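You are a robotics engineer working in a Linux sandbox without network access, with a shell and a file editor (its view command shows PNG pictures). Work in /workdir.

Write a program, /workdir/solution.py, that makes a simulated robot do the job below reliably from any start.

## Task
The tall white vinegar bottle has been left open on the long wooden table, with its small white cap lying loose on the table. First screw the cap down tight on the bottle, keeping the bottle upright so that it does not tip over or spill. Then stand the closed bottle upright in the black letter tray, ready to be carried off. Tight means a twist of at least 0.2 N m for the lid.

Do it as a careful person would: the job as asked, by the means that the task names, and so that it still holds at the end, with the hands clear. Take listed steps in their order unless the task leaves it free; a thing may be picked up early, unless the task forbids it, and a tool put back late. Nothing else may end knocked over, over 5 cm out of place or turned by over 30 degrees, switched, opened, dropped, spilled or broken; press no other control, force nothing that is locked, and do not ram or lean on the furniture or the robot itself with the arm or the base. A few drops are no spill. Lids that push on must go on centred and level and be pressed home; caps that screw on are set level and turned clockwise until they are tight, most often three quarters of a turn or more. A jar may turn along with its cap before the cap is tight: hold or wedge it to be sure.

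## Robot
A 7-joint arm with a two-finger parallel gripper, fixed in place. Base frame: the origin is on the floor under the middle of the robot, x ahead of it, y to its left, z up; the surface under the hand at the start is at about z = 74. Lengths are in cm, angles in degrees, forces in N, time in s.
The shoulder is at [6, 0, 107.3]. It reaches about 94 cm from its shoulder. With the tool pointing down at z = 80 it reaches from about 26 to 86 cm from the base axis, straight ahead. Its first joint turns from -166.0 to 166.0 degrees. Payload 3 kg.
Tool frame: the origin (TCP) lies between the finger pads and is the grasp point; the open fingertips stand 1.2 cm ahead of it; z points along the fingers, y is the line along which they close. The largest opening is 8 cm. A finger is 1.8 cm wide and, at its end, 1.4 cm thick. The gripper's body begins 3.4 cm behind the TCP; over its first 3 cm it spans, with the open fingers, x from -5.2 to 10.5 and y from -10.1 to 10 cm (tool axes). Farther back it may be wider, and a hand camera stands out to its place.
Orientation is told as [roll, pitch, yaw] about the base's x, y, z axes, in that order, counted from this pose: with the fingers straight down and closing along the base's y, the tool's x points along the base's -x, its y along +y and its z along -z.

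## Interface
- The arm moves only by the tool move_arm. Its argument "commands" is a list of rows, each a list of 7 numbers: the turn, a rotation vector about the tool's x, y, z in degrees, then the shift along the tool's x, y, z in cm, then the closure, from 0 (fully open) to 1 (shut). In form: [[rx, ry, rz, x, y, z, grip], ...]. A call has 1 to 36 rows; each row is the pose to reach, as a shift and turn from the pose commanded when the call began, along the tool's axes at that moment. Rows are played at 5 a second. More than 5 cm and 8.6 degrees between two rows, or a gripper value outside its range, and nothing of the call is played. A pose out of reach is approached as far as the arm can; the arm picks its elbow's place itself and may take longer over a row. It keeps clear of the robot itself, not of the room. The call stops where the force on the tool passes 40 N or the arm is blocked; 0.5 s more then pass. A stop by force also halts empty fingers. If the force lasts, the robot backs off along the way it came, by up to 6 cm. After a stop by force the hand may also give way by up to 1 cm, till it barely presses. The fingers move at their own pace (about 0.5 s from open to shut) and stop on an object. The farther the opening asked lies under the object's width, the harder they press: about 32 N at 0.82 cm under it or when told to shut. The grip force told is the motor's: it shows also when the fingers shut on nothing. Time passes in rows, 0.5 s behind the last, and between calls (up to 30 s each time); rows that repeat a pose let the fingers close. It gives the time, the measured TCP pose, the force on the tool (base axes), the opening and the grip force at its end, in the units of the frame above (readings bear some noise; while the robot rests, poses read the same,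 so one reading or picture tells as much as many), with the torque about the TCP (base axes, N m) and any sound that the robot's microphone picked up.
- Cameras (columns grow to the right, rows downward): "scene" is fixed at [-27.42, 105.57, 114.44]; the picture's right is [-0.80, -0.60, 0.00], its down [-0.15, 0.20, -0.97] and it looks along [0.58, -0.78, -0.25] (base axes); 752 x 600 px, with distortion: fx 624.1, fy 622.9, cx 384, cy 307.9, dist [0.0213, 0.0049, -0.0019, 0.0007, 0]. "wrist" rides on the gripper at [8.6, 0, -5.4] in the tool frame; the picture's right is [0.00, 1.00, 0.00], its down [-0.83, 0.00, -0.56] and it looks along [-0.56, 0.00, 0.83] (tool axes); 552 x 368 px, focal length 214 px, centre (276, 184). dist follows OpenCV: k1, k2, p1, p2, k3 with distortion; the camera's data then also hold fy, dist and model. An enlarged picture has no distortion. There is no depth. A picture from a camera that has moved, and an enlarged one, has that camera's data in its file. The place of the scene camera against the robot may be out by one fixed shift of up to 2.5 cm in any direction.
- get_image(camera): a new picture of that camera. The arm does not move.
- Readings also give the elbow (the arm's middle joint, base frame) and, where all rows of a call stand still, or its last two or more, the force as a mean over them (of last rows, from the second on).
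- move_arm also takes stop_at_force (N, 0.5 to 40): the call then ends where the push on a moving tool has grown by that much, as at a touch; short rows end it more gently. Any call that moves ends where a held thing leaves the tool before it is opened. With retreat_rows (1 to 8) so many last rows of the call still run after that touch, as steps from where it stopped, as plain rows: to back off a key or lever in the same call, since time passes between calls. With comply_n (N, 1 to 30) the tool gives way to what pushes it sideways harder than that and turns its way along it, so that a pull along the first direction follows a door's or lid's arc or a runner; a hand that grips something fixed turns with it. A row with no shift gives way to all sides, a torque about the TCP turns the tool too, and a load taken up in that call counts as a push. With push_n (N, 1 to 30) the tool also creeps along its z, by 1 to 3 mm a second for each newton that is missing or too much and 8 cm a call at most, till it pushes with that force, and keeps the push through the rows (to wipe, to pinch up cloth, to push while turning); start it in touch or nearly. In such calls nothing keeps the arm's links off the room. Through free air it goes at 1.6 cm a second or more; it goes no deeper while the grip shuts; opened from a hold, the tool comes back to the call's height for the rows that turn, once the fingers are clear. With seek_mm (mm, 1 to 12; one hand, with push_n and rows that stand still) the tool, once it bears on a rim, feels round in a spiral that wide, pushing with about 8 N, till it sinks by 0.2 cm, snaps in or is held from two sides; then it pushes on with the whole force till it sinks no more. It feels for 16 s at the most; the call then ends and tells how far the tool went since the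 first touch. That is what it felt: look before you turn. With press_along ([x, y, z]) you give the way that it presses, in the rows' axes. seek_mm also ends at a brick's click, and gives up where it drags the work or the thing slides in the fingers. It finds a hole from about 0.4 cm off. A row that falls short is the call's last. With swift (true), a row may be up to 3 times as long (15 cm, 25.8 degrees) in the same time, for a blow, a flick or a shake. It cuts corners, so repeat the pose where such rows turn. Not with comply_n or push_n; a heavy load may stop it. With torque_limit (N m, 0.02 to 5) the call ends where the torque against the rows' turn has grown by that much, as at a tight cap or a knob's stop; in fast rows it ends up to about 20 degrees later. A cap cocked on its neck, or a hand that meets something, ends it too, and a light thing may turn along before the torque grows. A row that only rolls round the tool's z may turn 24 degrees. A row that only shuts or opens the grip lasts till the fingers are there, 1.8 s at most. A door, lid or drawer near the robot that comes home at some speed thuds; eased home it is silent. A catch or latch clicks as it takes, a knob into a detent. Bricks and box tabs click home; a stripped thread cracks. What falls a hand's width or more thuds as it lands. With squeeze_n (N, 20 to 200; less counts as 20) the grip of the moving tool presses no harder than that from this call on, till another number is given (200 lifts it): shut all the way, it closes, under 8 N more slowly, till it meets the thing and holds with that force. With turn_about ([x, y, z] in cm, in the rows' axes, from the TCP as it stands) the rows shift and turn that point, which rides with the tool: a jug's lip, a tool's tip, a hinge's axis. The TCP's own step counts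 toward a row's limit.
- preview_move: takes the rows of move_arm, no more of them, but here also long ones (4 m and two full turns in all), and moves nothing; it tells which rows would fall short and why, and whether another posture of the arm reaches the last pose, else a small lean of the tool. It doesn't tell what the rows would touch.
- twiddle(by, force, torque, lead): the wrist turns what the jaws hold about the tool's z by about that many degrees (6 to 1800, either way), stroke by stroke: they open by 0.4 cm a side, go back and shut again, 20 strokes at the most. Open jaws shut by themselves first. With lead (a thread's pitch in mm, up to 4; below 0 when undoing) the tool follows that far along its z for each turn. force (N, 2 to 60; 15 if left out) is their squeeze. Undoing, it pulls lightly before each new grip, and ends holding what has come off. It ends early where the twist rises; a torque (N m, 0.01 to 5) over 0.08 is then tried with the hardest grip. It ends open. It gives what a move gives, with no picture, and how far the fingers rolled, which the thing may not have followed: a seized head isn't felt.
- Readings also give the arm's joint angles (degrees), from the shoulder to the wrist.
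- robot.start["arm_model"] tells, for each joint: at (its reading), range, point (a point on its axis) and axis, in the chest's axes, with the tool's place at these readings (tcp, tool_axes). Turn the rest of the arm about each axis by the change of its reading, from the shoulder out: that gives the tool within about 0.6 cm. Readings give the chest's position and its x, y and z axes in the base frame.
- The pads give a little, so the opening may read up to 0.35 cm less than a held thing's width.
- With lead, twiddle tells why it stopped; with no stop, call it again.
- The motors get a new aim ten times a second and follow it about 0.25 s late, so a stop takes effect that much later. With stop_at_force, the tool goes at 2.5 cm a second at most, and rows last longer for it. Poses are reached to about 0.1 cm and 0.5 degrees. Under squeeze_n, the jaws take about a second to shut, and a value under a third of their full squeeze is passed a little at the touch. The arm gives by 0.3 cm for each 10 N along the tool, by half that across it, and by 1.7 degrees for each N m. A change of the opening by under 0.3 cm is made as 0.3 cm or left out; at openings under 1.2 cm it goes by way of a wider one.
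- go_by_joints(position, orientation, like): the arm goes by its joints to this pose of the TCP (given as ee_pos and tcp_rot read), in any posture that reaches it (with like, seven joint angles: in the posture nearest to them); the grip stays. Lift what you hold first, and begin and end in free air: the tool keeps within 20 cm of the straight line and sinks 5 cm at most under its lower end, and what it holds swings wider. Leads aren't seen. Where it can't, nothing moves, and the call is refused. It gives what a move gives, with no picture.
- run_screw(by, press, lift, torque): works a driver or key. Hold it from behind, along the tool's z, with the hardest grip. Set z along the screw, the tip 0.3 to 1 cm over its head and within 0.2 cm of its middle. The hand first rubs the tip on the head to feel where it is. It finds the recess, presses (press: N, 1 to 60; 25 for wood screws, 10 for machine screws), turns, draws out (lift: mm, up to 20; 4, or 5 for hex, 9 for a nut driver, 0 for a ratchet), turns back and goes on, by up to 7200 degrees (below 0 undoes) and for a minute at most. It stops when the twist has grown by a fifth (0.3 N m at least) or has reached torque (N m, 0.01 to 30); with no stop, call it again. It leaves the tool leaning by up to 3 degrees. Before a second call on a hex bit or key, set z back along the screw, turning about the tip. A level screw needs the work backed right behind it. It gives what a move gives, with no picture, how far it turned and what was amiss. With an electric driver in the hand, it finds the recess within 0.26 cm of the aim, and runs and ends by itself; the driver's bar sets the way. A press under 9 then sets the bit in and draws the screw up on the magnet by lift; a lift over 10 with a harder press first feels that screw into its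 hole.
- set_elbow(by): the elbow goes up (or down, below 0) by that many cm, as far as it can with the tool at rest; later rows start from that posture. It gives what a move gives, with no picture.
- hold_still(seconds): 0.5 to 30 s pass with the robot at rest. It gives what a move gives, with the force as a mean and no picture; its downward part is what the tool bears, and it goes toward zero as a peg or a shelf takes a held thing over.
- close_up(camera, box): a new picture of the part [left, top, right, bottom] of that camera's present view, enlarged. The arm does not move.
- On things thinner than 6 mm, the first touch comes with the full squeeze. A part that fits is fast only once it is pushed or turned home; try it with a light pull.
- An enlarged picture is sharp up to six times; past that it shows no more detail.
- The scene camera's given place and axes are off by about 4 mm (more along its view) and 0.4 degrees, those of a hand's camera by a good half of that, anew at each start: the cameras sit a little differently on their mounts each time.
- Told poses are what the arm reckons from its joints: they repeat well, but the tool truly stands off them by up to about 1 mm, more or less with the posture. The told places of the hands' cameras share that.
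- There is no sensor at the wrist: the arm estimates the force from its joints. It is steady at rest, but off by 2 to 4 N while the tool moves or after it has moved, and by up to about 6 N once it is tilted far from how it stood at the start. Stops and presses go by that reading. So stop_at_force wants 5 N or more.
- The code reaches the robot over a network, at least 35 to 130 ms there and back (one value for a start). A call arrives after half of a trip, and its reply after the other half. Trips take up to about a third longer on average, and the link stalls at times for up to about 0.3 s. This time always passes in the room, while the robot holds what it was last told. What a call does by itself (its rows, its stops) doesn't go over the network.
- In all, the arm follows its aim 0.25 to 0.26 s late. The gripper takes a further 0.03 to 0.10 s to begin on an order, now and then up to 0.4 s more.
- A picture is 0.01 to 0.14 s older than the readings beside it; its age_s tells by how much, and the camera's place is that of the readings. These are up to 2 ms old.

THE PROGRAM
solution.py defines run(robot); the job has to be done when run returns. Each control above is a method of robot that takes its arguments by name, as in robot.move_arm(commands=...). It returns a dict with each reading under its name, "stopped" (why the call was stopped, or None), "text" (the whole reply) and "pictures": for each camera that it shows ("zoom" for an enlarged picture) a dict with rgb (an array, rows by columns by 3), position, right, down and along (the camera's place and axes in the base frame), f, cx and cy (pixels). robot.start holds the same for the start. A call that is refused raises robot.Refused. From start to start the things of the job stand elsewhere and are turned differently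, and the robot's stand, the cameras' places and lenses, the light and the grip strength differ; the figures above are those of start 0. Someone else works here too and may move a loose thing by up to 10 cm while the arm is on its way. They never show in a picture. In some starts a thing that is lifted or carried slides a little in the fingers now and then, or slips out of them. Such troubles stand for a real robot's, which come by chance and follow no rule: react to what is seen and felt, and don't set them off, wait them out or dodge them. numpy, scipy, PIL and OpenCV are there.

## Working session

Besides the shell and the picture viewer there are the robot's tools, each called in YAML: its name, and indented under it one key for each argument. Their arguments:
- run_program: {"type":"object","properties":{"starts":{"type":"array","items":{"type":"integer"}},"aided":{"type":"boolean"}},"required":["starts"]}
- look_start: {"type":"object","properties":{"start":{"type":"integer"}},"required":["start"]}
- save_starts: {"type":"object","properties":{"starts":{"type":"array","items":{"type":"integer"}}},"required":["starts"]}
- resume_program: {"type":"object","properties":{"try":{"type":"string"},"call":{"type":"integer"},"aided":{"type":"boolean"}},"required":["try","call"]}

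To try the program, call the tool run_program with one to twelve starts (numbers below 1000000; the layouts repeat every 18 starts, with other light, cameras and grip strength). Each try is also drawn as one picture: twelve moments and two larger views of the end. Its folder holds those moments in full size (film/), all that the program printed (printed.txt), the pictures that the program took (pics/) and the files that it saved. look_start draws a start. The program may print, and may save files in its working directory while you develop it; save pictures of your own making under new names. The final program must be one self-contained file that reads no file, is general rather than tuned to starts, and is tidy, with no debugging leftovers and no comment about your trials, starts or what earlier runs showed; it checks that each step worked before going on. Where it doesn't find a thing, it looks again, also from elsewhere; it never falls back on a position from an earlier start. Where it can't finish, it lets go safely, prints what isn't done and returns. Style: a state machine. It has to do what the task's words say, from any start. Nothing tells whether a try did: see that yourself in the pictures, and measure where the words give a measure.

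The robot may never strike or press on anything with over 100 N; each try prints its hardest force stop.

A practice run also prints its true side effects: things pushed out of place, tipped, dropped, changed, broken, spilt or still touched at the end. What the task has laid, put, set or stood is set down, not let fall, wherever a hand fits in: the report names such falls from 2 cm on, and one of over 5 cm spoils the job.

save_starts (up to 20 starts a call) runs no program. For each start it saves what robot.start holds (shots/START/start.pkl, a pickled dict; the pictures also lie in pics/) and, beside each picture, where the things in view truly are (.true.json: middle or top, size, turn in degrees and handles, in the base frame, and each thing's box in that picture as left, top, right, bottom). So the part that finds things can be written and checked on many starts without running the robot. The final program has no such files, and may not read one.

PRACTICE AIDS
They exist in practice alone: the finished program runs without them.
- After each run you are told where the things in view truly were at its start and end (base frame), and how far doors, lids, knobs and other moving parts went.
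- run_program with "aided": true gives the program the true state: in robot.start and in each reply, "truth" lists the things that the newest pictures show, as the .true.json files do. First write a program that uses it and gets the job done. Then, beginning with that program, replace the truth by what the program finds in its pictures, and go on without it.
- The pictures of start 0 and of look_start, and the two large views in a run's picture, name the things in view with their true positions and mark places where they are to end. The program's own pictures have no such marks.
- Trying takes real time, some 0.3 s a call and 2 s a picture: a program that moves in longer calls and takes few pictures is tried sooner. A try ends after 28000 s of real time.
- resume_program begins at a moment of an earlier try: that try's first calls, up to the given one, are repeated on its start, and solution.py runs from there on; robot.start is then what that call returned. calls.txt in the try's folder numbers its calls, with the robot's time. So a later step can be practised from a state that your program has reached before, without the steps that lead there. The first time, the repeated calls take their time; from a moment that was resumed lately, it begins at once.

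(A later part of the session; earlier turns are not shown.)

View /workdir/runs/036_start97/film.png

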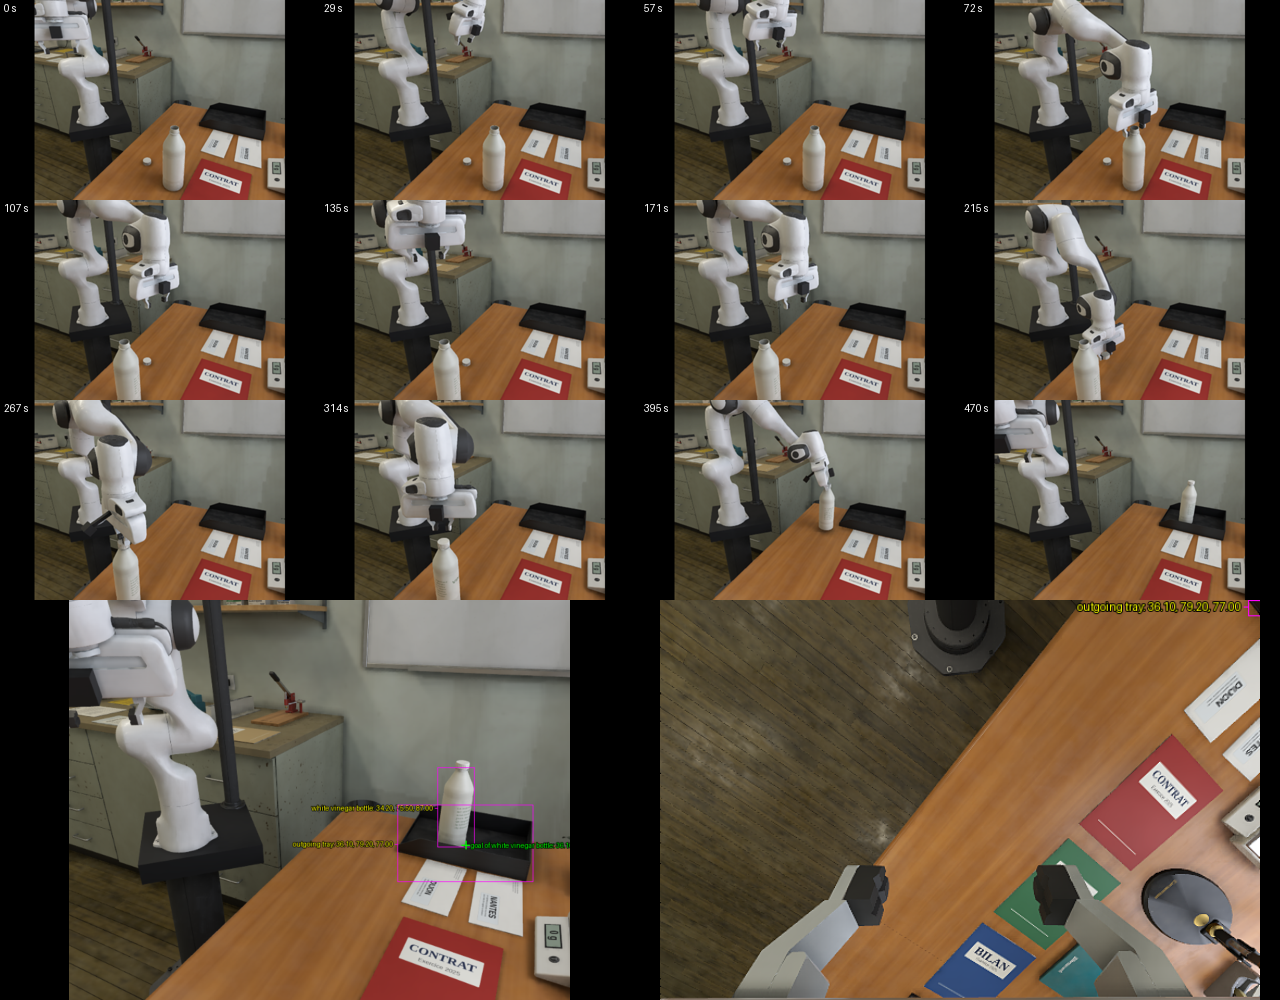

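```bash
cd /workdir/dev; ls; wc -l see.py act.py harness.py; cat see.py
```

```text
act.py
act_v1.py
act_v2.py
act_v3.py
act_v4.py
act_v5.py
act_v6.py
act_v7.py
base.py
c1.py
c2.py
c3.py
chk.py
ds.py
e1.py
e10.py
e11.py
e2.py
e3.py
e4.py
e5.py
e6.py
e7.py
e8.py
e9.py
ev.py
ev2.py
fk.py
harness.py
inject.py
inject2.py
inject3.py
inject4.py
m1.py
m2.py
m3.py
m4.py
m5.py
m6.py
m7.py
m8.py
mouths.pkl
mres.pkl
mv.py
new.txt
r1.png
r1.py
res9.py
resume.py
see.py
see_v1.py
see_v2.py
see_v3.py
see_v7.py
sheet.py
sl.py
t1.py
t2.py
t3.py
t_edge.py
u1.png
u2.png
v1.png
v1.py
v2.py
v3.py
v4.py
v5.py
v6.py
v7.py
v7b.py
v8.py
x1.py
x2.py
  379 see.py
  677 act.py
   72 harness.py
 1128 total
"""Screw the loose cap onto the vinegar bottle, then stand the bottle in the letter tray.

A state machine (class Job) does the work; things are found with the hand camera alone.
Lengths are in cm, angles in degrees, forces in N and twists in N m.
"""
from contextlib import suppress

import cv2
import numpy as np
from scipy import ndimage, optimize
from scipy.spatial.transform import Rotation

# The robot.
SHOULDER = np.array([6.0, 0.0])
FINGERS_DOWN = np.diag([-1.0, 1.0, -1.0])
UP = np.array([0.0, 0.0, 1.0])
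FULL_OPENING = 8.0
FINGERTIP = 1.2

# The things. Profiles list (height, radius).
TABLE_Z = 74.0
BOTTLE_HEIGHT = 25.3
BOTTLE_RADIUS = 4.0
NECK_RADIUS = 1.52
MOUTH_RADIUS = 1.37
CAP_RADIUS = 1.8
CAP_HEIGHT = 1.6
CAPPED_HEIGHT = 25.65
GAP_HEIGHT = 23.97
BODY_PROFILE = [(0.0, 3.6), (0.6, 4.0), (17.3, 4.0), (18.5, 3.75), (23.0, 1.55)]
OPEN_PROFILE = BODY_PROFILE + [(BOTTLE_HEIGHT, NECK_RADIUS)]
CAPPED_PROFILE = BODY_PROFILE + [(24.0, NECK_RADIUS), (24.1, CAP_RADIUS), (CAPPED_HEIGHT, CAP_RADIUS)]
TRAY_HALF = np.array([12.8, 17.0])
TRAY_WALL = 6.0
TRAY_FLOOR = 0.4
TRAY_LIP = 2.0
TRAY_BEVEL = 7.0

# How many points are sought along a circle's edge.
EDGE_POINTS = 90


# ---------------------------------------------------------------- geometry

def heading(angle):
    """Level unit vector(s) at that angle from the base's x."""
    angle = np.radians(angle)
    return np.stack([np.cos(angle), np.sin(angle)], -1)


def bearing(xy):
    """Direction of a place, seen from the shoulder."""
    return float(np.degrees(np.arctan2(xy[1] - SHOULDER[1], xy[0] - SHOULDER[0])))


def reach(xy):
    return np.linalg.norm(np.asarray(xy)[..., :2] - SHOULDER, axis=-1)


def at_height(xy, z):
    xy = np.asarray(xy, float)[..., :2]
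    return np.concatenate([xy, np.broadcast_to(z, xy.shape[:-1])[..., None]], -1)


def tool_axes(yaw, lean=0.0):
    """Fingers down; a lean above 0 swings them toward the camera's side."""
    return (Rotation.from_euler('z', yaw, degrees=True).as_matrix() @ FINGERS_DOWN
            @ Rotation.from_euler('y', lean, degrees=True).as_matrix())


def square_grid(centre, half, step):
    ticks = np.arange(-half, half + step / 2, step)
    return np.stack(np.meshgrid(centre[0] + ticks, centre[1] + ticks), -1)


def distance_to_segment(points, start, end):
    span = end - start
    along = np.clip((points - start) @ span / max(span @ span, 1e-9), 0, 1)
    return np.linalg.norm(points - start - along[..., None] * span, axis=-1)


def peaks(score, floor, spacing, count):
    """Indices of the highest local maxima."""
    found = np.argwhere((score == ndimage.maximum_filter(score, spacing)) & (score > floor))
    return sorted(map(tuple, found), key=lambda index: -score[index])[:count]


# ---------------------------------------------------------------- seeing

def remount(pose, mount):
    """A told camera pose, corrected by a shift and a turn along the camera's own axes."""
    position, axes = pose
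    return position + axes @ mount[:3], axes @ Rotation.from_rotvec(mount[3:], degrees=True).as_matrix()


class View:
    """One picture of the hand camera, with its geometry."""

    def __init__(self, picture, told, mount):
        self.rgb = np.asarray(picture['rgb'], np.float32)
        self.focal = picture['f']
        self.middle = np.array([picture['cx'], picture['cy']])
        self.told = told
        self.position, self.axes = remount(told, mount)
        high, low = self.rgb.max(2), self.rgb.min(2)
        self.white_level = np.percentile(high, 85)
        self.bright = high / self.white_level
        self.pale = (1.5 * low - 0.5 * high) / self.white_level
        self.clear = np.ones(high.shape, np.float32)

    def project(self, points):
        local = (points - self.position) @ self.axes
        return self.middle + self.focal * local[..., :2] / np.maximum(local[..., 2:], 0.1)

    def sample(self, image, points):
        """The image's values where those points appear; 0 outside the picture."""
        pixels = np.clip(self.project(points) - 0.5, -9, 9999).astype(np.float32)
        grid = pixels if pixels.ndim == 3 else pixels.reshape(-1, 1, 2)
        return cv2.remap(image, grid, None, cv2.INTER_LINEAR).reshape(pixels.shape[:-1] + image.shape[2:])

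    def sees(self, points):
        return self.sample(self.clear, points) > 0.99

    def hide(self, points):
        """Leave out the part of the picture that a convex thing covers."""
        pixels = np.clip(self.project(np.reshape(points, (-1, 3))), -2000, 2000).astype(np.int32)
        cv2.fillConvexPoly(self.clear, cv2.convexHull(pixels), 0.0)

    def hide_fingers(self, position, axes, opening):
        for side in (-1, 1):
            corners = [(x, side * (opening / 2 + y), z) for x in (-1.4, 1.4)
                       for y, z in ((-0.4, 1.6), (1.9, 1.6), (3.2, -3.0), (-0.4, -3.0), (3.2, -4.0), (0, -4.0))]
            self.hide(position + np.array(corners) @ axes.T)
        self.clear[int(0.94 * len(self.clear)):] = 0

    def hide_bottle(self, foot):
        heights, radii = np.array(CAPPED_PROFILE).T
        rings = foot[:2] + (radii[:, None, None] + 1.0) * heading(np.arange(0, 360, 20))
        self.hide(at_height(rings, foot[2] + heights[:, None]))


def find_circles(view, image, centre, half, z, radius, cells, count):
    """Places and scores (up to 1) of level circles at height z that are brighter inside."""
    step = radius / cells
    grid = at_height(square_grid(centre, half + 1.5 * radius, step), z)
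    plan = cv2.GaussianBlur(view.sample(image, grid), (0, 0), 0.8)
    seen = cv2.erode(view.sees(grid).astype(np.float32), np.ones((5, 5)))
    slope_y, slope_x = np.gradient(plan)
    weight = seen / (np.hypot(slope_x, slope_y) + 0.012)
    offsets = square_grid((0, 0), cells + 2, 1)
    span = np.linalg.norm(offsets, axis=-1)
    ring = np.exp(-0.5 * ((span - cells) / 0.6) ** 2)
    inward = -offsets * (ring / ring.sum() / np.maximum(span, 1))[..., None]
    score = cv2.filter2D(slope_x * weight, -1, inward[..., 0]) + cv2.filter2D(slope_y * weight, -1, inward[..., 1])
    score[np.linalg.norm(grid[..., :2] - centre[:2], axis=-1) > half] = 0
    return [(grid[index][:2], float(score[index])) for index in peaks(score, 0.2, 7, count)]


def trace_circle(view, image, centre, z, radius, slack):
    """Fit a level circle that is brighter inside; returns its centre, radius and clear edge points."""
    rays = heading(np.linspace(0, 360, EDGE_POINTS, endpoint=False))
    for width in (slack, 0.7 * slack):
        spans = radius + np.linspace(-width, width, 41)
        points = at_height(centre + spans[None, :, None] * rays[:, None], z)
        fall = -ndimage.gaussian_filter1d(view.sample(image, points), 3, axis=1, order=1, mode='nearest')
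        mass = np.maximum(fall, 1e-9) ** 2 * (np.abs(np.arange(41) - fall.argmax(1)[:, None]) <= 5)
        edge = centre + (mass @ spans / mass.sum(1))[:, None] * rays
        fit = optimize.least_squares(lambda c: np.linalg.norm(edge - c[:2], axis=1) - c[2],
                                     [*centre, radius], loss='cauchy', f_scale=0.015)
        centre, radius = fit.x[:2], fit.x[2]
    return centre, radius, at_height(edge[(np.abs(fit.fun) < 0.03) & (fall.max(1) > 0.003)], z)


def fit_outline(view, whiteness, xy, floor, profile, half, gap=0.3):
    """Match the outline of a white, round, upright thing within half of xy; returns its place and a score up to 1."""
    levels = np.linspace(profile[0][0], profile[-1][0], 40)
    radii = np.interp(levels, *np.array(profile).T)
    scale = (view.position[2] - floor) / (view.position[2] - floor - levels)
    centres = view.position[:2] + (xy - view.position[:2]) * scale[:, None]
    normals = np.tile(heading(np.arange(0, 360, 6)), (len(levels), 1))
    level = np.repeat(np.arange(len(levels)), 60)
    shadow = centres[level] + (radii * scale)[level, None] * normals
    outline = (np.linalg.norm(shadow[:, None] - centres, axis=-1) - radii * scale).min(1) > -0.03
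    normals, level = normals[outline], level[outline]
    places = square_grid(xy, half, half / 6).reshape(-1, 1, 2)
    inner, outer = (at_height(places + (radii[level, None] + offset) * normals, floor + levels[level])
                    for offset in (-gap, gap))
    seen = view.sees(inner) & view.sees(outer)
    contrast = np.linalg.norm(view.sample(view.rgb, inner) - view.sample(view.rgb, outer), axis=-1) / view.white_level
    white = np.maximum(view.sample(whiteness, inner), levels[level] > BODY_PROFILE[-1][0])
    score = (np.tanh(contrast / 0.15) * white * seen).sum(1) / np.maximum(seen.sum(1), 0.8 * len(level))
    return places[score.argmax(), 0], float(score.max())


def spot_bottle(view, centre, half, floor, capped):
    """The likeliest place of the upright bottle near centre, and its score."""
    whiteness = np.clip((view.pale - 0.15) / 0.2, 0, 1)
    step = 0.5
    grid = square_grid(centre, half + 6, step)
    span = np.linalg.norm(square_grid((0, 0), 6, step), axis=-1)
    filled, framed = [], []
    for level, radius in ((2, 4.0), (7, 4.0), (12, 4.0), (17, 4.0), (20, 3.0)):
        points = at_height(grid, floor + level)
        plan = np.where(view.sees(points), view.sample(whiteness, points), 0.5)
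        for means, region in ((filled, span < radius - 0.5), (framed, np.abs(span - radius - 1) < 0.6)):
            means.append(cv2.filter2D(plan, -1, region / region.sum()))
    score = np.mean(filled, 0) * np.min(filled, 0) * (1 - 0.8 * np.mean(framed, 0))
    score[np.linalg.norm(grid - centre[:2], axis=-1) > half] = 0
    profile = CAPPED_PROFILE if capped else OPEN_PROFILE
    fits = [fit_outline(view, whiteness, grid[index], floor, profile, 2.4) for index in peaks(score, 0.1, 7, 15)]
    if not fits:
        return None, 0.0
    return fit_outline(view, whiteness, max(fits, key=lambda found: found[1])[0], floor, profile, 0.6)


def cap_paleness(view, xy, floor):
    """How pale the face and the rim of a cap in that place look, and the table round it."""
    spokes = heading(np.arange(0, 360, 15))
    face, rim, around = (view.sample(view.pale, at_height(xy + radius * spokes, floor + height))
                         for radius, height in ((0.9, CAP_HEIGHT), (CAP_RADIUS - 0.1, CAP_HEIGHT), (3.2, 0.0)))
    return face.min(), np.median(rim), np.median(around)


def spot_cap(view, centre, half, floor):
    """The likeliest place of the loose cap, either way up, near centre, and its score."""
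    best = (None, 0.0)
    for xy, score in find_circles(view, view.pale, centre, half, floor + CAP_HEIGHT, CAP_RADIUS, 7, 12):
        face, rim, around = cap_paleness(view, xy, floor)
        score *= np.clip(face / 0.25, 0, 1) * np.clip(0.7 + max(face, rim) - around, 0, 1)
        if score > best[1]:
            best = (xy, float(score))
    return best


def spot_standing_cap(view, centre, floor):
    """A cap on its edge near centre, seen from straight above: its place and the direction of its axis, or None."""
    grid = square_grid(centre, 5, 0.1)
    patches, count = ndimage.label(view.sample(view.pale, at_height(grid, floor + CAP_RADIUS)) > 0.2)
    for label in range(1, count + 1):
        xy, size, angle = cv2.minAreaRect(grid[patches == label].astype(np.float32))
        if np.abs(np.sort(size) - (CAP_HEIGHT, 2 * CAP_RADIUS)).max() < 0.6:
            return np.array(xy), angle + 90 * (size[0] > size[1])
    return None


def tray_corners(xy, angle, floor):
    """The tray's corners in space; angle is the way from its open front to its back."""
    across, along = TRAY_HALF
    side = [(-along, 0), (-along, TRAY_LIP + TRAY_FLOOR), (TRAY_BEVEL - along, TRAY_WALL), (along, TRAY_WALL), (along, 0)]
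    return np.array([[*(xy + s * across * heading(angle + 90) + d * heading(angle)), floor + h]
                     for s in (-1, 1) for d, h in side])


def tray_likeness(view, shade, xy, angle, floor, gap, share=0.75):
    """How well the outline of a black tray in that place matches the picture, from 0 to 1.

    It is marked down where less than that share of the outline is in view.
    """
    corners = tray_corners(xy, angle, floor) - view.position
    shadow = view.position[:2] + corners[:, :2] * (floor - view.position[2]) / corners[:, 2:]
    hull = cv2.convexHull(shadow.astype(np.float32))[:, 0].astype(float)
    sides = np.roll(hull, -1, 0) - hull
    lengths = np.linalg.norm(sides, axis=1)
    marks = np.linspace(0, lengths.sum(), 120, endpoint=False)
    side = np.searchsorted(lengths.cumsum(), marks, side='right')
    tangents = sides[side] / lengths[side, None]
    points = hull[side] + (marks - (lengths.cumsum() - lengths)[side])[:, None] * tangents
    outward = gap * tangents[:, ::-1] * (1, -1)
    inner, outer = at_height(points - outward, floor), at_height(points + outward, floor)
    seen = view.sees(inner) & view.sees(outer)
    inside, outside = view.sample(shade, inner) + 0.02, view.sample(shade, outer) + 0.02
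    step = np.tanh(np.maximum(outside / inside - 1, 0) / 0.6) * np.clip((0.65 - inside) / 0.2, 0, 1)
    return float((step * seen).sum() / max(seen.sum(), share * len(seen)))


def spot_tray(view, centre, half, floor):
    """The likeliest place (x, y, angle) of the tray near centre, and its score."""
    grid = at_height(square_grid(centre, half + 25, 1.0), floor + TRAY_WALL / 2)
    seen = view.sees(grid).astype(np.float32)
    black = view.sample(np.clip((0.48 - view.bright) / 0.15, 0, 1), grid) * seen
    offsets = square_grid((0, 0), 25, 1)
    allowed = (np.linalg.norm(grid[..., :2] - centre[:2], axis=-1) <= half) & (reach(grid) > 40)

    def mean_over(region):
        kernel = (region / region.sum()).astype(np.float32)
        cover = cv2.filter2D(seen, -1, kernel, borderType=cv2.BORDER_CONSTANT)
        return cv2.filter2D(black, -1, kernel, borderType=cv2.BORDER_CONSTANT) / np.maximum(cover, 0.01), cover

    def rough_fit(angle):
        margin = (np.abs(offsets @ heading([angle + 90, angle]).T) - TRAY_HALF).max(-1)
        inside, cover = mean_over(margin < 0)
        outside, _ = mean_over((margin > 1) & (margin < 4))
        score = (inside ** 2 - outside) * allowed * (cover > 0.5)
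        index = np.unravel_index(score.argmax(), score.shape)
        return np.array([*grid[index][:2], angle]), score[index]

    def fine_fit(pose):
        for gap in (2.0, 0.7):
            shade = cv2.GaussianBlur(view.bright, (0, 0), 1.2 * gap)
            simplex = pose + np.vstack([np.zeros(3), np.diag([gap, gap, 2 * gap])])
            fit = optimize.minimize(lambda p: -tray_likeness(view, shade, p[:2], p[2], floor, gap), pose,
                                    method='Nelder-Mead', options=dict(initial_simplex=simplex, xatol=0.1, fatol=0.01))
            pose = fit.x
        return pose, -fit.fun

    first, fill = max(map(rough_fit, range(0, 180, 6)), key=lambda found: found[1])
    if fill < 0.25:
        return None, 0.0
    guesses = [pose + (0, 0, turn) for pose in (first, rough_fit(first[2] + 90)[0]) for turn in (0, -180)]
    return max(map(fine_fit, guesses), key=lambda found: found[1])


def find_mouth(view, guess, slack):
    """The open mouth near guess (x, y, z): its centre and edge points, or None.

    Several sizes are tried, since an error in the camera's place changes how large the mouth looks.
    """
    best, found = 1.4, None
    for size in MOUTH_RADIUS + 0.04 * np.arange(-3, 4):
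        for xy, score in find_circles(view, -view.bright, guess, slack, guess[2], size, 30, 2):
            xy, _, edge = trace_circle(view, -view.bright, xy, guess[2], size, 0.14)
            score += len(edge) / EDGE_POINTS
            if score > best:
                best, found = score, (at_height(xy, guess[2]), edge)
    return found


def find_top(view, guess, slack):
    """The middle of the cap's top on the bottle near guess (x, y, z), and its score."""
    profile = [(-CAP_HEIGHT, CAP_RADIUS), (0.0, CAP_RADIUS)]
    whiteness = np.clip((view.pale - 0.1) / 0.15, 0, 1)
    xy = guess[:2]
    for half, gap in ((slack, 0.2), (0.3, 0.1), (0.1, 0.07)):
        xy, score = fit_outline(view, whiteness, xy, guess[2], profile, half, gap)
    return xy, score


def find_held_foot(view, expected):
    """How high the foot of the closed bottle in the hand is, told by the dark gap under its cap."""
    toward = view.position[:2] - expected[:2]
    side = expected[:2] + CAP_RADIUS * heading(np.degrees(np.arctan2(toward[1], toward[0])) + np.arange(-30, 31, 5))
    heights = expected[2] + np.arange(-2.5, 0.8, 0.05)[:, None]
    below, gap, above = (view.sample(view.bright, at_height(side + 0 * heights[..., None], heights + GAP_HEIGHT + up))
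                         for up in (-0.4, 0.0, 0.35))
    darkness = (np.minimum(below, above) / (gap + 0.02)).mean(1)
    return float(heights[ndimage.gaussian_filter1d(darkness, 2).argmax(), 0])


def tray_has_moved(view, tray, floor):
    """Does the part of the tray that is in view match clearly better somewhere else?"""
    shade = cv2.GaussianBlur(view.bright, (0, 0), 1.5)
    shifts = square_grid((0, 0), 11, 1.0).reshape(-1, 2)
    scores = np.array([tray_likeness(view, shade, tray[:2] + shift, tray[2], floor, 1.2, 0.3) for shift in shifts])
    return scores.max() > scores[np.linalg.norm(shifts, axis=1) < 1.5].max() + 0.08


def calibrate(sightings, mouth):
    """The camera's mount error and the mouth's place, from edge points seen in several poses."""
    def misfit(x):
        errors = []
        for view, edge in sightings:
            position, axes = remount(view.told, x[:6])
            rays = (edge - view.position) @ view.axes @ axes.T
            hits = position + rays * (x[8] - position[2]) / rays[:, 2:]
            errors.append((np.linalg.norm(hits[:, :2] - x[6:8], axis=1) - x[9]) / (0.01 * np.sqrt(len(edge))))
        return np.concatenate(errors + [x[:3] / 0.25, x[3:6] / 0.25, [(x[8] - mouth[2]) / 0.5]])

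    fit = optimize.least_squares(misfit, [0, 0, 0, 0, 0, 0, *mouth, MOUTH_RADIUS])
    return (fit.x[:6], fit.x[6:9]) if fit.cost < 40 else None


def is_bare_wood(views, points):
    """For each point: does any of the views show the bare table there?"""
    wood = np.zeros(points.shape[:-1], bool)
    for view in views:
        red, green, blue = np.moveaxis(view.sample(view.rgb, points), -1, 0)
        wood |= (view.sees(points) & (red > 0.65 * view.white_level) & (blue < 0.62 * red)
                 & (green > 0.5 * red) & (green < 0.85 * red))
    return wood
```

```bash
cd /workdir/dev; cat act.py | head -420
```

```text
# ---------------------------------------------------------------- moving

class Unfinished(Exception):
    """The job cannot go on; the message says why."""


class Slipped(Exception):
    """What the fingers held has left them."""


class Hand:
    """The arm, its gripper and its camera."""

    def __init__(self, robot):
        self.robot = robot
        self.closure = 0.0
        self.held_width = self.lost_width = None
        self.mount = np.zeros(6)
        self.note(robot.start)
        picture = robot.start['pictures']['wrist']
        self.camera_offset = self.axes.T @ (picture['position'] - self.position)
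        self.camera_axes = self.axes.T @ np.column_stack([picture[name] for name in ('right', 'down', 'along')])
        self.focal = picture['f']
        self.frame = np.array(picture['rgb'].shape[1::-1])

    def note(self, reply):
        self.position = np.array(reply['ee_pos'], float)
        self.orientation, self.joints = list(reply['tcp_rot']), list(reply['joint angles'])
        self.axes = Rotation.from_euler('xyz', self.orientation, degrees=True).as_matrix() @ FINGERS_DOWN
        self.force = np.array(reply['force'], float)
        self.twist = reply['moment'][2]
        self.opening = reply['opening']
        self.stopped = reply.get('stopped')

    @property
    def yaw(self):
        """The hand's yaw, counted within the range that the wrist can roll through."""
        lowest = bearing(self.position) - 135
        return (np.degrees(np.arctan2(-self.axes[0, 1], self.axes[1, 1])) - lowest) % 360 + lowest

    @property
    def lean(self):
        return np.degrees(np.arctan2(-self.axes[:2, 2] @ heading(self.yaw), -self.axes[2, 2]))

    @property
    def camera(self):
        return self.position + self.axes @ self.camera_offset, self.axes @ self.camera_axes

    def play(self, rows, **options):
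        self.note(self.robot.move_arm(commands=[[*map(float, row), self.closure] for row in rows], **options))
        if self.held_width and self.opening < self.held_width - 0.4:
            self.held_width, self.lost_width = None, self.held_width
            raise Slipped

    def go(self, position, yaw=None, lean=0.0, pace=4.0, arc=False, **options):
        """Ease to a pose, in a straight line or in an arc round the robot. True if it gets there."""
        def spread(point):
            return [bearing(point), reach(point), point[2]] if arc else point

        start = np.array([*spread(self.position), self.yaw, self.lean])
        end = np.array([*spread(position), self.yaw if yaw is None else yaw, lean])

        def pose(share):
            a, b, z, turn, tilt = start + share * (end - start)
            return at_height(SHOULDER + b * heading(a) if arc else (a, b), z), tool_axes(turn, tilt)

        fastest = np.linalg.norm(np.diff([pose(share)[0] for share in np.linspace(0, 1, 21)], axis=0), axis=1).max()
        count = 1.5 * max(20 * fastest / pace, np.linalg.norm(end[3:] - start[3:]) / 7.5, 1)
        legs = int(np.ceil(count / 35))
        shares = np.linspace(0, 1, int(np.ceil(count / legs)) + 1)[1:]
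        for leg in range(legs):
            rows = []
            for share in [*(shares ** 2 * (3 - 2 * shares)), 1]:
                point, axes = pose((leg + share) / legs)
                turn = Rotation.from_matrix(self.axes.T @ axes).as_rotvec(degrees=True)
                rows.append([*turn, *(self.axes.T @ (point - self.position))])
            self.play(rows, **options)
            if not self.stopped and np.linalg.norm(self.position - point) > 1.5:
                self.stopped = 'the pose is out of reach'
            if self.stopped:
                return False
        return True

    def settle(self, position, yaw=None, lean=0.0):
        """Go to a pose close by and correct what is left over."""
        yaw = self.yaw if yaw is None else yaw
        for _ in range(4):
            self.go(position, yaw, lean, pace=1.0)
            if np.linalg.norm((self.position - position) * (1, 1, 0.3)) < 0.05:
                break

    def shift(self, by, pace=0.3, **options):
        """Move the commanded pose by a short step in the base frame. True if it wasn't stopped."""
        count = int(np.clip(np.ceil(np.linalg.norm(by) / pace), 1, 36))
        self.play([[0, 0, 0, *(self.axes.T @ by * k / count)] for k in range(1, count + 1)], **options)
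        return not self.stopped

    def roll(self, angle, pace, **options):
        """Turn clockwise about the fingers' direction. True if it wasn't stopped."""
        count = int(np.ceil(abs(angle) / pace))
        self.play([[0, 0, angle * k / count, 0, 0, 0] for k in range(1, count + 1)], **options)
        return not self.stopped

    def stay(self, rows=3, **options):
        self.play([np.zeros(6)] * rows, **options)

    def raise_elbow(self):
        self.note(self.robot.set_elbow(by=20))

    def unwind(self):
        """Bring an elbow that has wandered aside back over the arm. The hand swings, so it has to be high up."""
        _, shoulder, upper_arm, elbow, _, wrist, _ = self.joints
        if abs(upper_arm) > 25:
            with suppress(self.robot.Refused):
                self.note(self.robot.go_by_joints(position=self.position.tolist(), orientation=self.orientation,
                                                  like=[bearing(self.position), shoulder, 0, elbow, 0, wrist, 0]))

    def touch_down(self, lowest, pace=0.25):
        """Sink gently until something bears the hand or what it holds. False if nothing does above that height."""
        for _ in range(4):
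            before = self.position[2]
            if self.shift((lowest - before) * UP, pace, stop_at_force=6):
                return False
            if before - self.position[2] < 0.15:
                break
        return True

    def open_to(self, width):
        self.held_width = None
        self.closure = 1 - width / FULL_OPENING
        self.stay()

    def grip(self, width):
        """Shut the fingers; True if they hold something of that width."""
        self.open_to(0.0)
        if -0.35 < self.opening - width < 0.1:
            self.held_width = width
        return self.held_width is not None

    def look(self):
        view = View(self.robot.get_image(camera='wrist')['pictures']['wrist'], self.camera, self.mount)
        view.hide_fingers(self.position, self.axes, self.opening)
        return view

    def look_closely(self, point, half):
        """An enlarged view of what lies within half of a point."""
        position, axes = remount(self.camera, self.mount)
        local = (point - position) @ axes
        size = np.minimum(np.array([1.5, 1.0]) * max(self.focal * half / local[2], 31), self.frame / 2)
        middle = np.clip(self.frame / 2 + self.focal * local[:2] / local[2], size, self.frame - size)
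        box = [int(edge) for edge in (*(middle - size), *(middle + size))]
        return View(self.robot.close_up(camera='wrist', box=box)['pictures']['zoom'], self.camera, self.mount)


# ---------------------------------------------------------------- the job

class Job:
    """The state machine: each state is a method that returns the name of the next one.

    A state that is entered again comes at the bottle with the hand turned a little, to see it from another side.
    """

    VISITS = 20
    RETRY_TURNS = (0, 15, 30)
    WIDE = 6.5
    GRIP_DEPTH = 1.2
    MOST_SLIDE = 0.6
    LOW = 2.0
    PRESS = 34.0
    TIGHT = 0.2
    LEAST_WEIGHT = 4.0
    EASY_REACH = 80.0
    NEAREST_SWING = 38.0

    def __init__(self, robot):
        self.hand = Hand(robot)
        self.table = TABLE_Z
        self.bottle = self.cap = self.tray = None
        self.calibrated = self.fallen = self.capped = self.tight = self.placed = False
        self.cap_in_hand = np.zeros(3)
        self.hold_height = 0.0
        self.retry_turn = 0
        self.views = []

    def run(self):
        state, visits = 'survey', {}
        try:
            while state != 'done':
                visits[state] = visits.get(state, 0) + 1
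                if visits[state] > self.VISITS:
                    raise Unfinished(f'the step {state} keeps failing')
                self.retry_turn = self.RETRY_TURNS[(visits[state] - 1) % len(self.RETRY_TURNS)]
                try:
                    state = getattr(self, state)()
                except Slipped:
                    state = 'recover'
        except (Unfinished, self.hand.robot.Refused) as trouble:
            print(f'Stopping: {trouble}.')
            self.let_go()
        if not self.tight:
            print('Not done: the cap is not known to be screwed down tight.')
        if not self.placed:
            print('Not done: the bottle is not known to stand in the tray.')

    # ---- where things are

    @property
    def rim(self):
        return self.table + BOTTLE_HEIGHT

    @property
    def top(self):
        """The height of the closed bottle's top, where it now stands."""
        return self.table + CAPPED_HEIGHT + (TRAY_FLOOR if self.outside_tray(self.bottle) < 0 else 0)

    @property
    def tray_axes(self):
        """The tray's level axes: across it, and from its front to its back."""
        return heading([self.tray[2] + 90, self.tray[2]])

    def outside_tray(self, places):
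        """How far places lie outside the tray's walls (below 0: inside)."""
        return (np.abs((places - self.tray[:2]) @ self.tray_axes.T) - TRAY_HALF).max(-1)

    def crowds_cap(self, places):
        """Would a bottle at these places be in the way of the hand or wrist when it fetches the cap?"""
        outward = heading(bearing(self.cap))
        berth = 23 if self.fallen else 17
        return distance_to_segment(places, self.cap + 5 * outward, self.cap - 14 * outward) < berth

    def free_spot(self):
        """The nearest bare spot for the bottle that is clear of the cap, the tray and the table's edge."""
        step = 0.5
        grid = square_grid(self.bottle, 45, step)
        distance = np.linalg.norm(grid - self.bottle, axis=-1)
        bare = is_bare_wood(self.views, at_height(grid, self.table)) | (distance < BOTTLE_RADIUS + 1.5)
        room = ndimage.distance_transform_edt(ndimage.median_filter(bare, 5)) * step
        crowded = ndimage.binary_dilation(self.crowds_cap(grid), iterations=3)
        berth = min(7.5, np.linalg.norm(self.bottle - self.cap) - 0.1)
        for needed in (7.5, 6.0):
            fits = (room > needed) & ~crowded & (reach(grid) > 32) & (reach(grid) < 66) & (self.outside_tray(grid) > 7)
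            for spot in grid[fits][np.argsort(distance[fits])]:
                if distance_to_segment(self.cap, self.bottle, spot) > berth:
                    return spot
        raise Unfinished('the bottle is in the way of the cap and there is no room for it elsewhere')

    def spot_in_tray(self):
        """Where to stand the bottle: near the tray's middle, as far as the arm reaches, and clear of its walls."""
        places = square_grid((0, 0), 11, 0.5).reshape(-1, 2) @ self.tray_axes + self.tray[:2]
        places = places[self.outside_tray(places) < -BOTTLE_RADIUS - 2.5]
        cost = np.linalg.norm(places - self.tray[:2], axis=1) + 10 * np.maximum(reach(places) - self.EASY_REACH, 0)
        return places[cost.argmin()]

    def way_to_tray(self):
        """The legs (place, clearance, yaw) of the bottle's way: low, but for a step over the tray's front or wall.

        Over the front, the fingers close along the way, so that a bottle that slips onto the lip cannot tip off it.
        """
        here, spot = self.bottle, self.spot_in_tray()
        last = (spot, self.LOW, bearing(spot))
        if self.outside_tray(here) < 0:
            return [last]
        berth = BOTTLE_RADIUS + 2
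        across = (here - self.tray[:2]) @ self.tray_axes[0]
        corner, gate, inside = (self.tray[:2] + (np.clip(across, -side, side), depth - TRAY_HALF[1]) @ self.tray_axes
                                for side, depth in ((TRAY_HALF[0] + 8, -berth), (6, -berth), (6, berth)))
        gaps = self.outside_tray(np.linspace(here, corner, 30))
        if gaps.min() < min(gaps[0], berth - 1) - 0.2 or reach([corner, gate, inside]).max() > self.EASY_REACH:
            return [(place, TRAY_WALL + 1.3, bearing(place)) for place in (here, spot)]
        yaw = bearing(gate) + (self.tray[2] - bearing(gate)) % 180 - 90
        step = [(gate, self.LOW), (gate, TRAY_LIP + 0.7), (inside, TRAY_LIP + 0.7), (inside, self.LOW)]
        return [(corner, self.LOW, bearing(corner)), *((*leg, yaw) for leg in step), last]

    # ---- looking

    def rise(self, height):
        """Lift the hand straight up. Down by the table it is set upright first, or the arm would fold up."""
        hand = self.hand
        if hand.position[2] < self.table + 15 and abs(hand.lean) > 5:
            hand.go(hand.position + UP)
            hand.raise_elbow()
        if hand.position[2] < height - 1:
            hand.go(at_height(hand.position, height), lean=hand.lean)

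    def travel(self, position, yaw, lean=0.0):
        """Go somewhere above the bottle's height, rising first."""
        self.rise(self.rim + 6)
        if not self.hand.go(position, yaw, lean, arc=True):
            raise Unfinished(f'the arm was stopped on its way ({self.hand.stopped})')

    def overlook(self, direction, distance):
        """Look down on the table from high up, note where the things are and tell which were seen."""
        hand, seen = self.hand, set()

        def note(name, found, enough):
            place, score = found
            if score > enough and reach(place) > 22:
                setattr(self, name, place)
                seen.add(name)

        self.travel(at_height(SHOULDER + distance * heading(direction), self.table + 50), direction, 20)
        hand.unwind()
        if not hand.held_width and hand.opening < self.WIDE - 0.5:
            hand.open_to(self.WIDE)
        view = hand.look()
        self.views.append(view)
        note('bottle', spot_bottle(view, hand.position, 55, self.table, self.capped), 0.78)
        if not (self.capped or hand.held_width):
            note('cap', spot_cap(view, hand.position, 55, self.table), 0.78)
        if 'bottle' in seen:
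            view.hide_bottle(at_height(self.bottle, self.table))
        note('tray', spot_tray(view, hand.position, 60, self.table), 0.75)
        return seen

    def search(self, *names):
        """Look where these things last were, then from place to place, until all have been seen."""
        seen = set()
        for name in names:
            last = getattr(self, name)
            middle = bearing(self.hand.position if last is None else last)
            stands = [] if last is None else [(middle, np.clip(reach(last) - 8, 34, 60))]
            stands += [(middle + turn, distance) for turn in (0, 25, -25, 50, -50, 75, -75) for distance in (40, 56)]
            for direction, distance in stands:
                if name not in seen and -45 < direction < 105:
                    seen |= self.overlook(direction, distance)
            if name not in seen:
                raise Unfinished(f'cannot see the {name}')

    def sight_mouth(self, guess):
        view = self.hand.look_closely(guess, 3.7)
        return view, find_mouth(view, guess, 1.5)

    def hover_over_mouth(self, turn):
        """Bring the hand over the open bottle and measure where its mouth is. False if it isn't there."""
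        for height in (12, 6.5):
            self.travel(at_height(self.bottle, self.rim + height), bearing(self.bottle) + turn + self.retry_turn)
            _, found = self.sight_mouth(at_height(self.bottle, self.rim))
            if found is None:
                return False
            self.bottle = found[0][:2]
        return True

    def hover_over_top(self, turn, lean=0.0):
        """Bring the hand over the closed bottle and measure where its cap is. False if it isn't there."""
        top = at_height(self.bottle, self.top)
        self.travel(top + 6 * UP, bearing(top) + turn + self.retry_turn, lean)
        place, score = find_top(self.hand.look_closely(top, 4), top, 1.8)
        if score > 0.45:
            self.bottle = place
        return score > 0.45

    def carries_well(self):
        """Note how low the closed bottle hangs. False if it has slid or sat down, or if the tray has been moved."""
        hand = self.hand
        view = hand.look()
        expected = hand.position - (CAPPED_HEIGHT - self.GRIP_DEPTH) * UP
        foot = at_height(expected, find_held_foot(view, expected))
        self.hold_height = hand.position[2] - foot[2]
        view.hide_bottle(foot)
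        return (hand.force[2] < -self.LEAST_WEIGHT and expected[2] - foot[2] < self.MOST_SLIDE
                and not tray_has_moved(view, self.tray, self.table))

    # ---- handling

    def take(self, position, width, lean=0.0):
        """Come down on a thing from above and grip it. False, with the hand clear again, if it isn't held."""
        hand = self.hand
        if hand.go(position + 2.8 * UP, lean=lean):
            hand.settle(position, lean=lean)
            if not hand.stopped and hand.grip(width):
                return True
        self.release()
        return False

    def release(self):
        """Open the fingers and rise off what they held."""
        self.hand.open_to(self.WIDE)
        self.hand.shift(3.5 * UP, stop_at_force=7)

    def swing_cap(self, height, yaw, first, last):
        """Grip the cap, whose middle is that high, at that yaw and the first lean; set it down at the last lean."""
        hand, outward = self.hand, bearing(self.cap)
        in_hand = np.array([-0.3, 0.0, 0.9])
        grip = at_height(self.cap, self.table + height) - tool_axes(yaw, first) @ in_hand
        if not (hand.go(grip + 5 * UP, yaw, first) and self.take(grip, 2 * CAP_RADIUS, first)):
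            return False
        self.cap = SHOULDER + max(reach(self.cap), self.NEAREST_SWING) * heading(outward)
        hand.shift(2 * UP)
        hand.go(at_height(self.cap, self.table + 3.5) - tool_axes(outward, last) @ in_hand, outward, last)
        hand.touch_down(self.table + 1, pace=0.1)
        hand.open_to(2 * CAP_RADIUS + 0.7)
        self.release()
        return True

    def lift_weighs(self, height):
        """Lift what the fingers hold; does the bottle's weight come with it?"""
        hand = self.hand
        before = hand.force[2]
        hand.shift(height * UP)
        hand.stay()
        return min(before, 1.0) - hand.force[2] > self.LEAST_WEIGHT

    def cap_is_fast(self):
        """Try the held cap with a light pull. One that has not caught the thread is left lifted off."""
        level = self.hand.position[2]
        return self.lift_weighs(1.5) and self.hand.touch_down(level - 1)

    def feel_twist(self):
        """Turn clockwise and average the noisy twist over a number of short strokes; 0 if the turn is stopped."""
        twists = []
        for angle in [45] + 12 * [7]:
            if not self.hand.roll(angle, 5):
                return 0.0
            twists.append(self.hand.twist)
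        return np.mean(twists[1:])

    def move_bottle(self, place, clearance, yaw, **options):
        """Carry the held bottle to a place, with its foot that high over the table. True if it wasn't stopped."""
```

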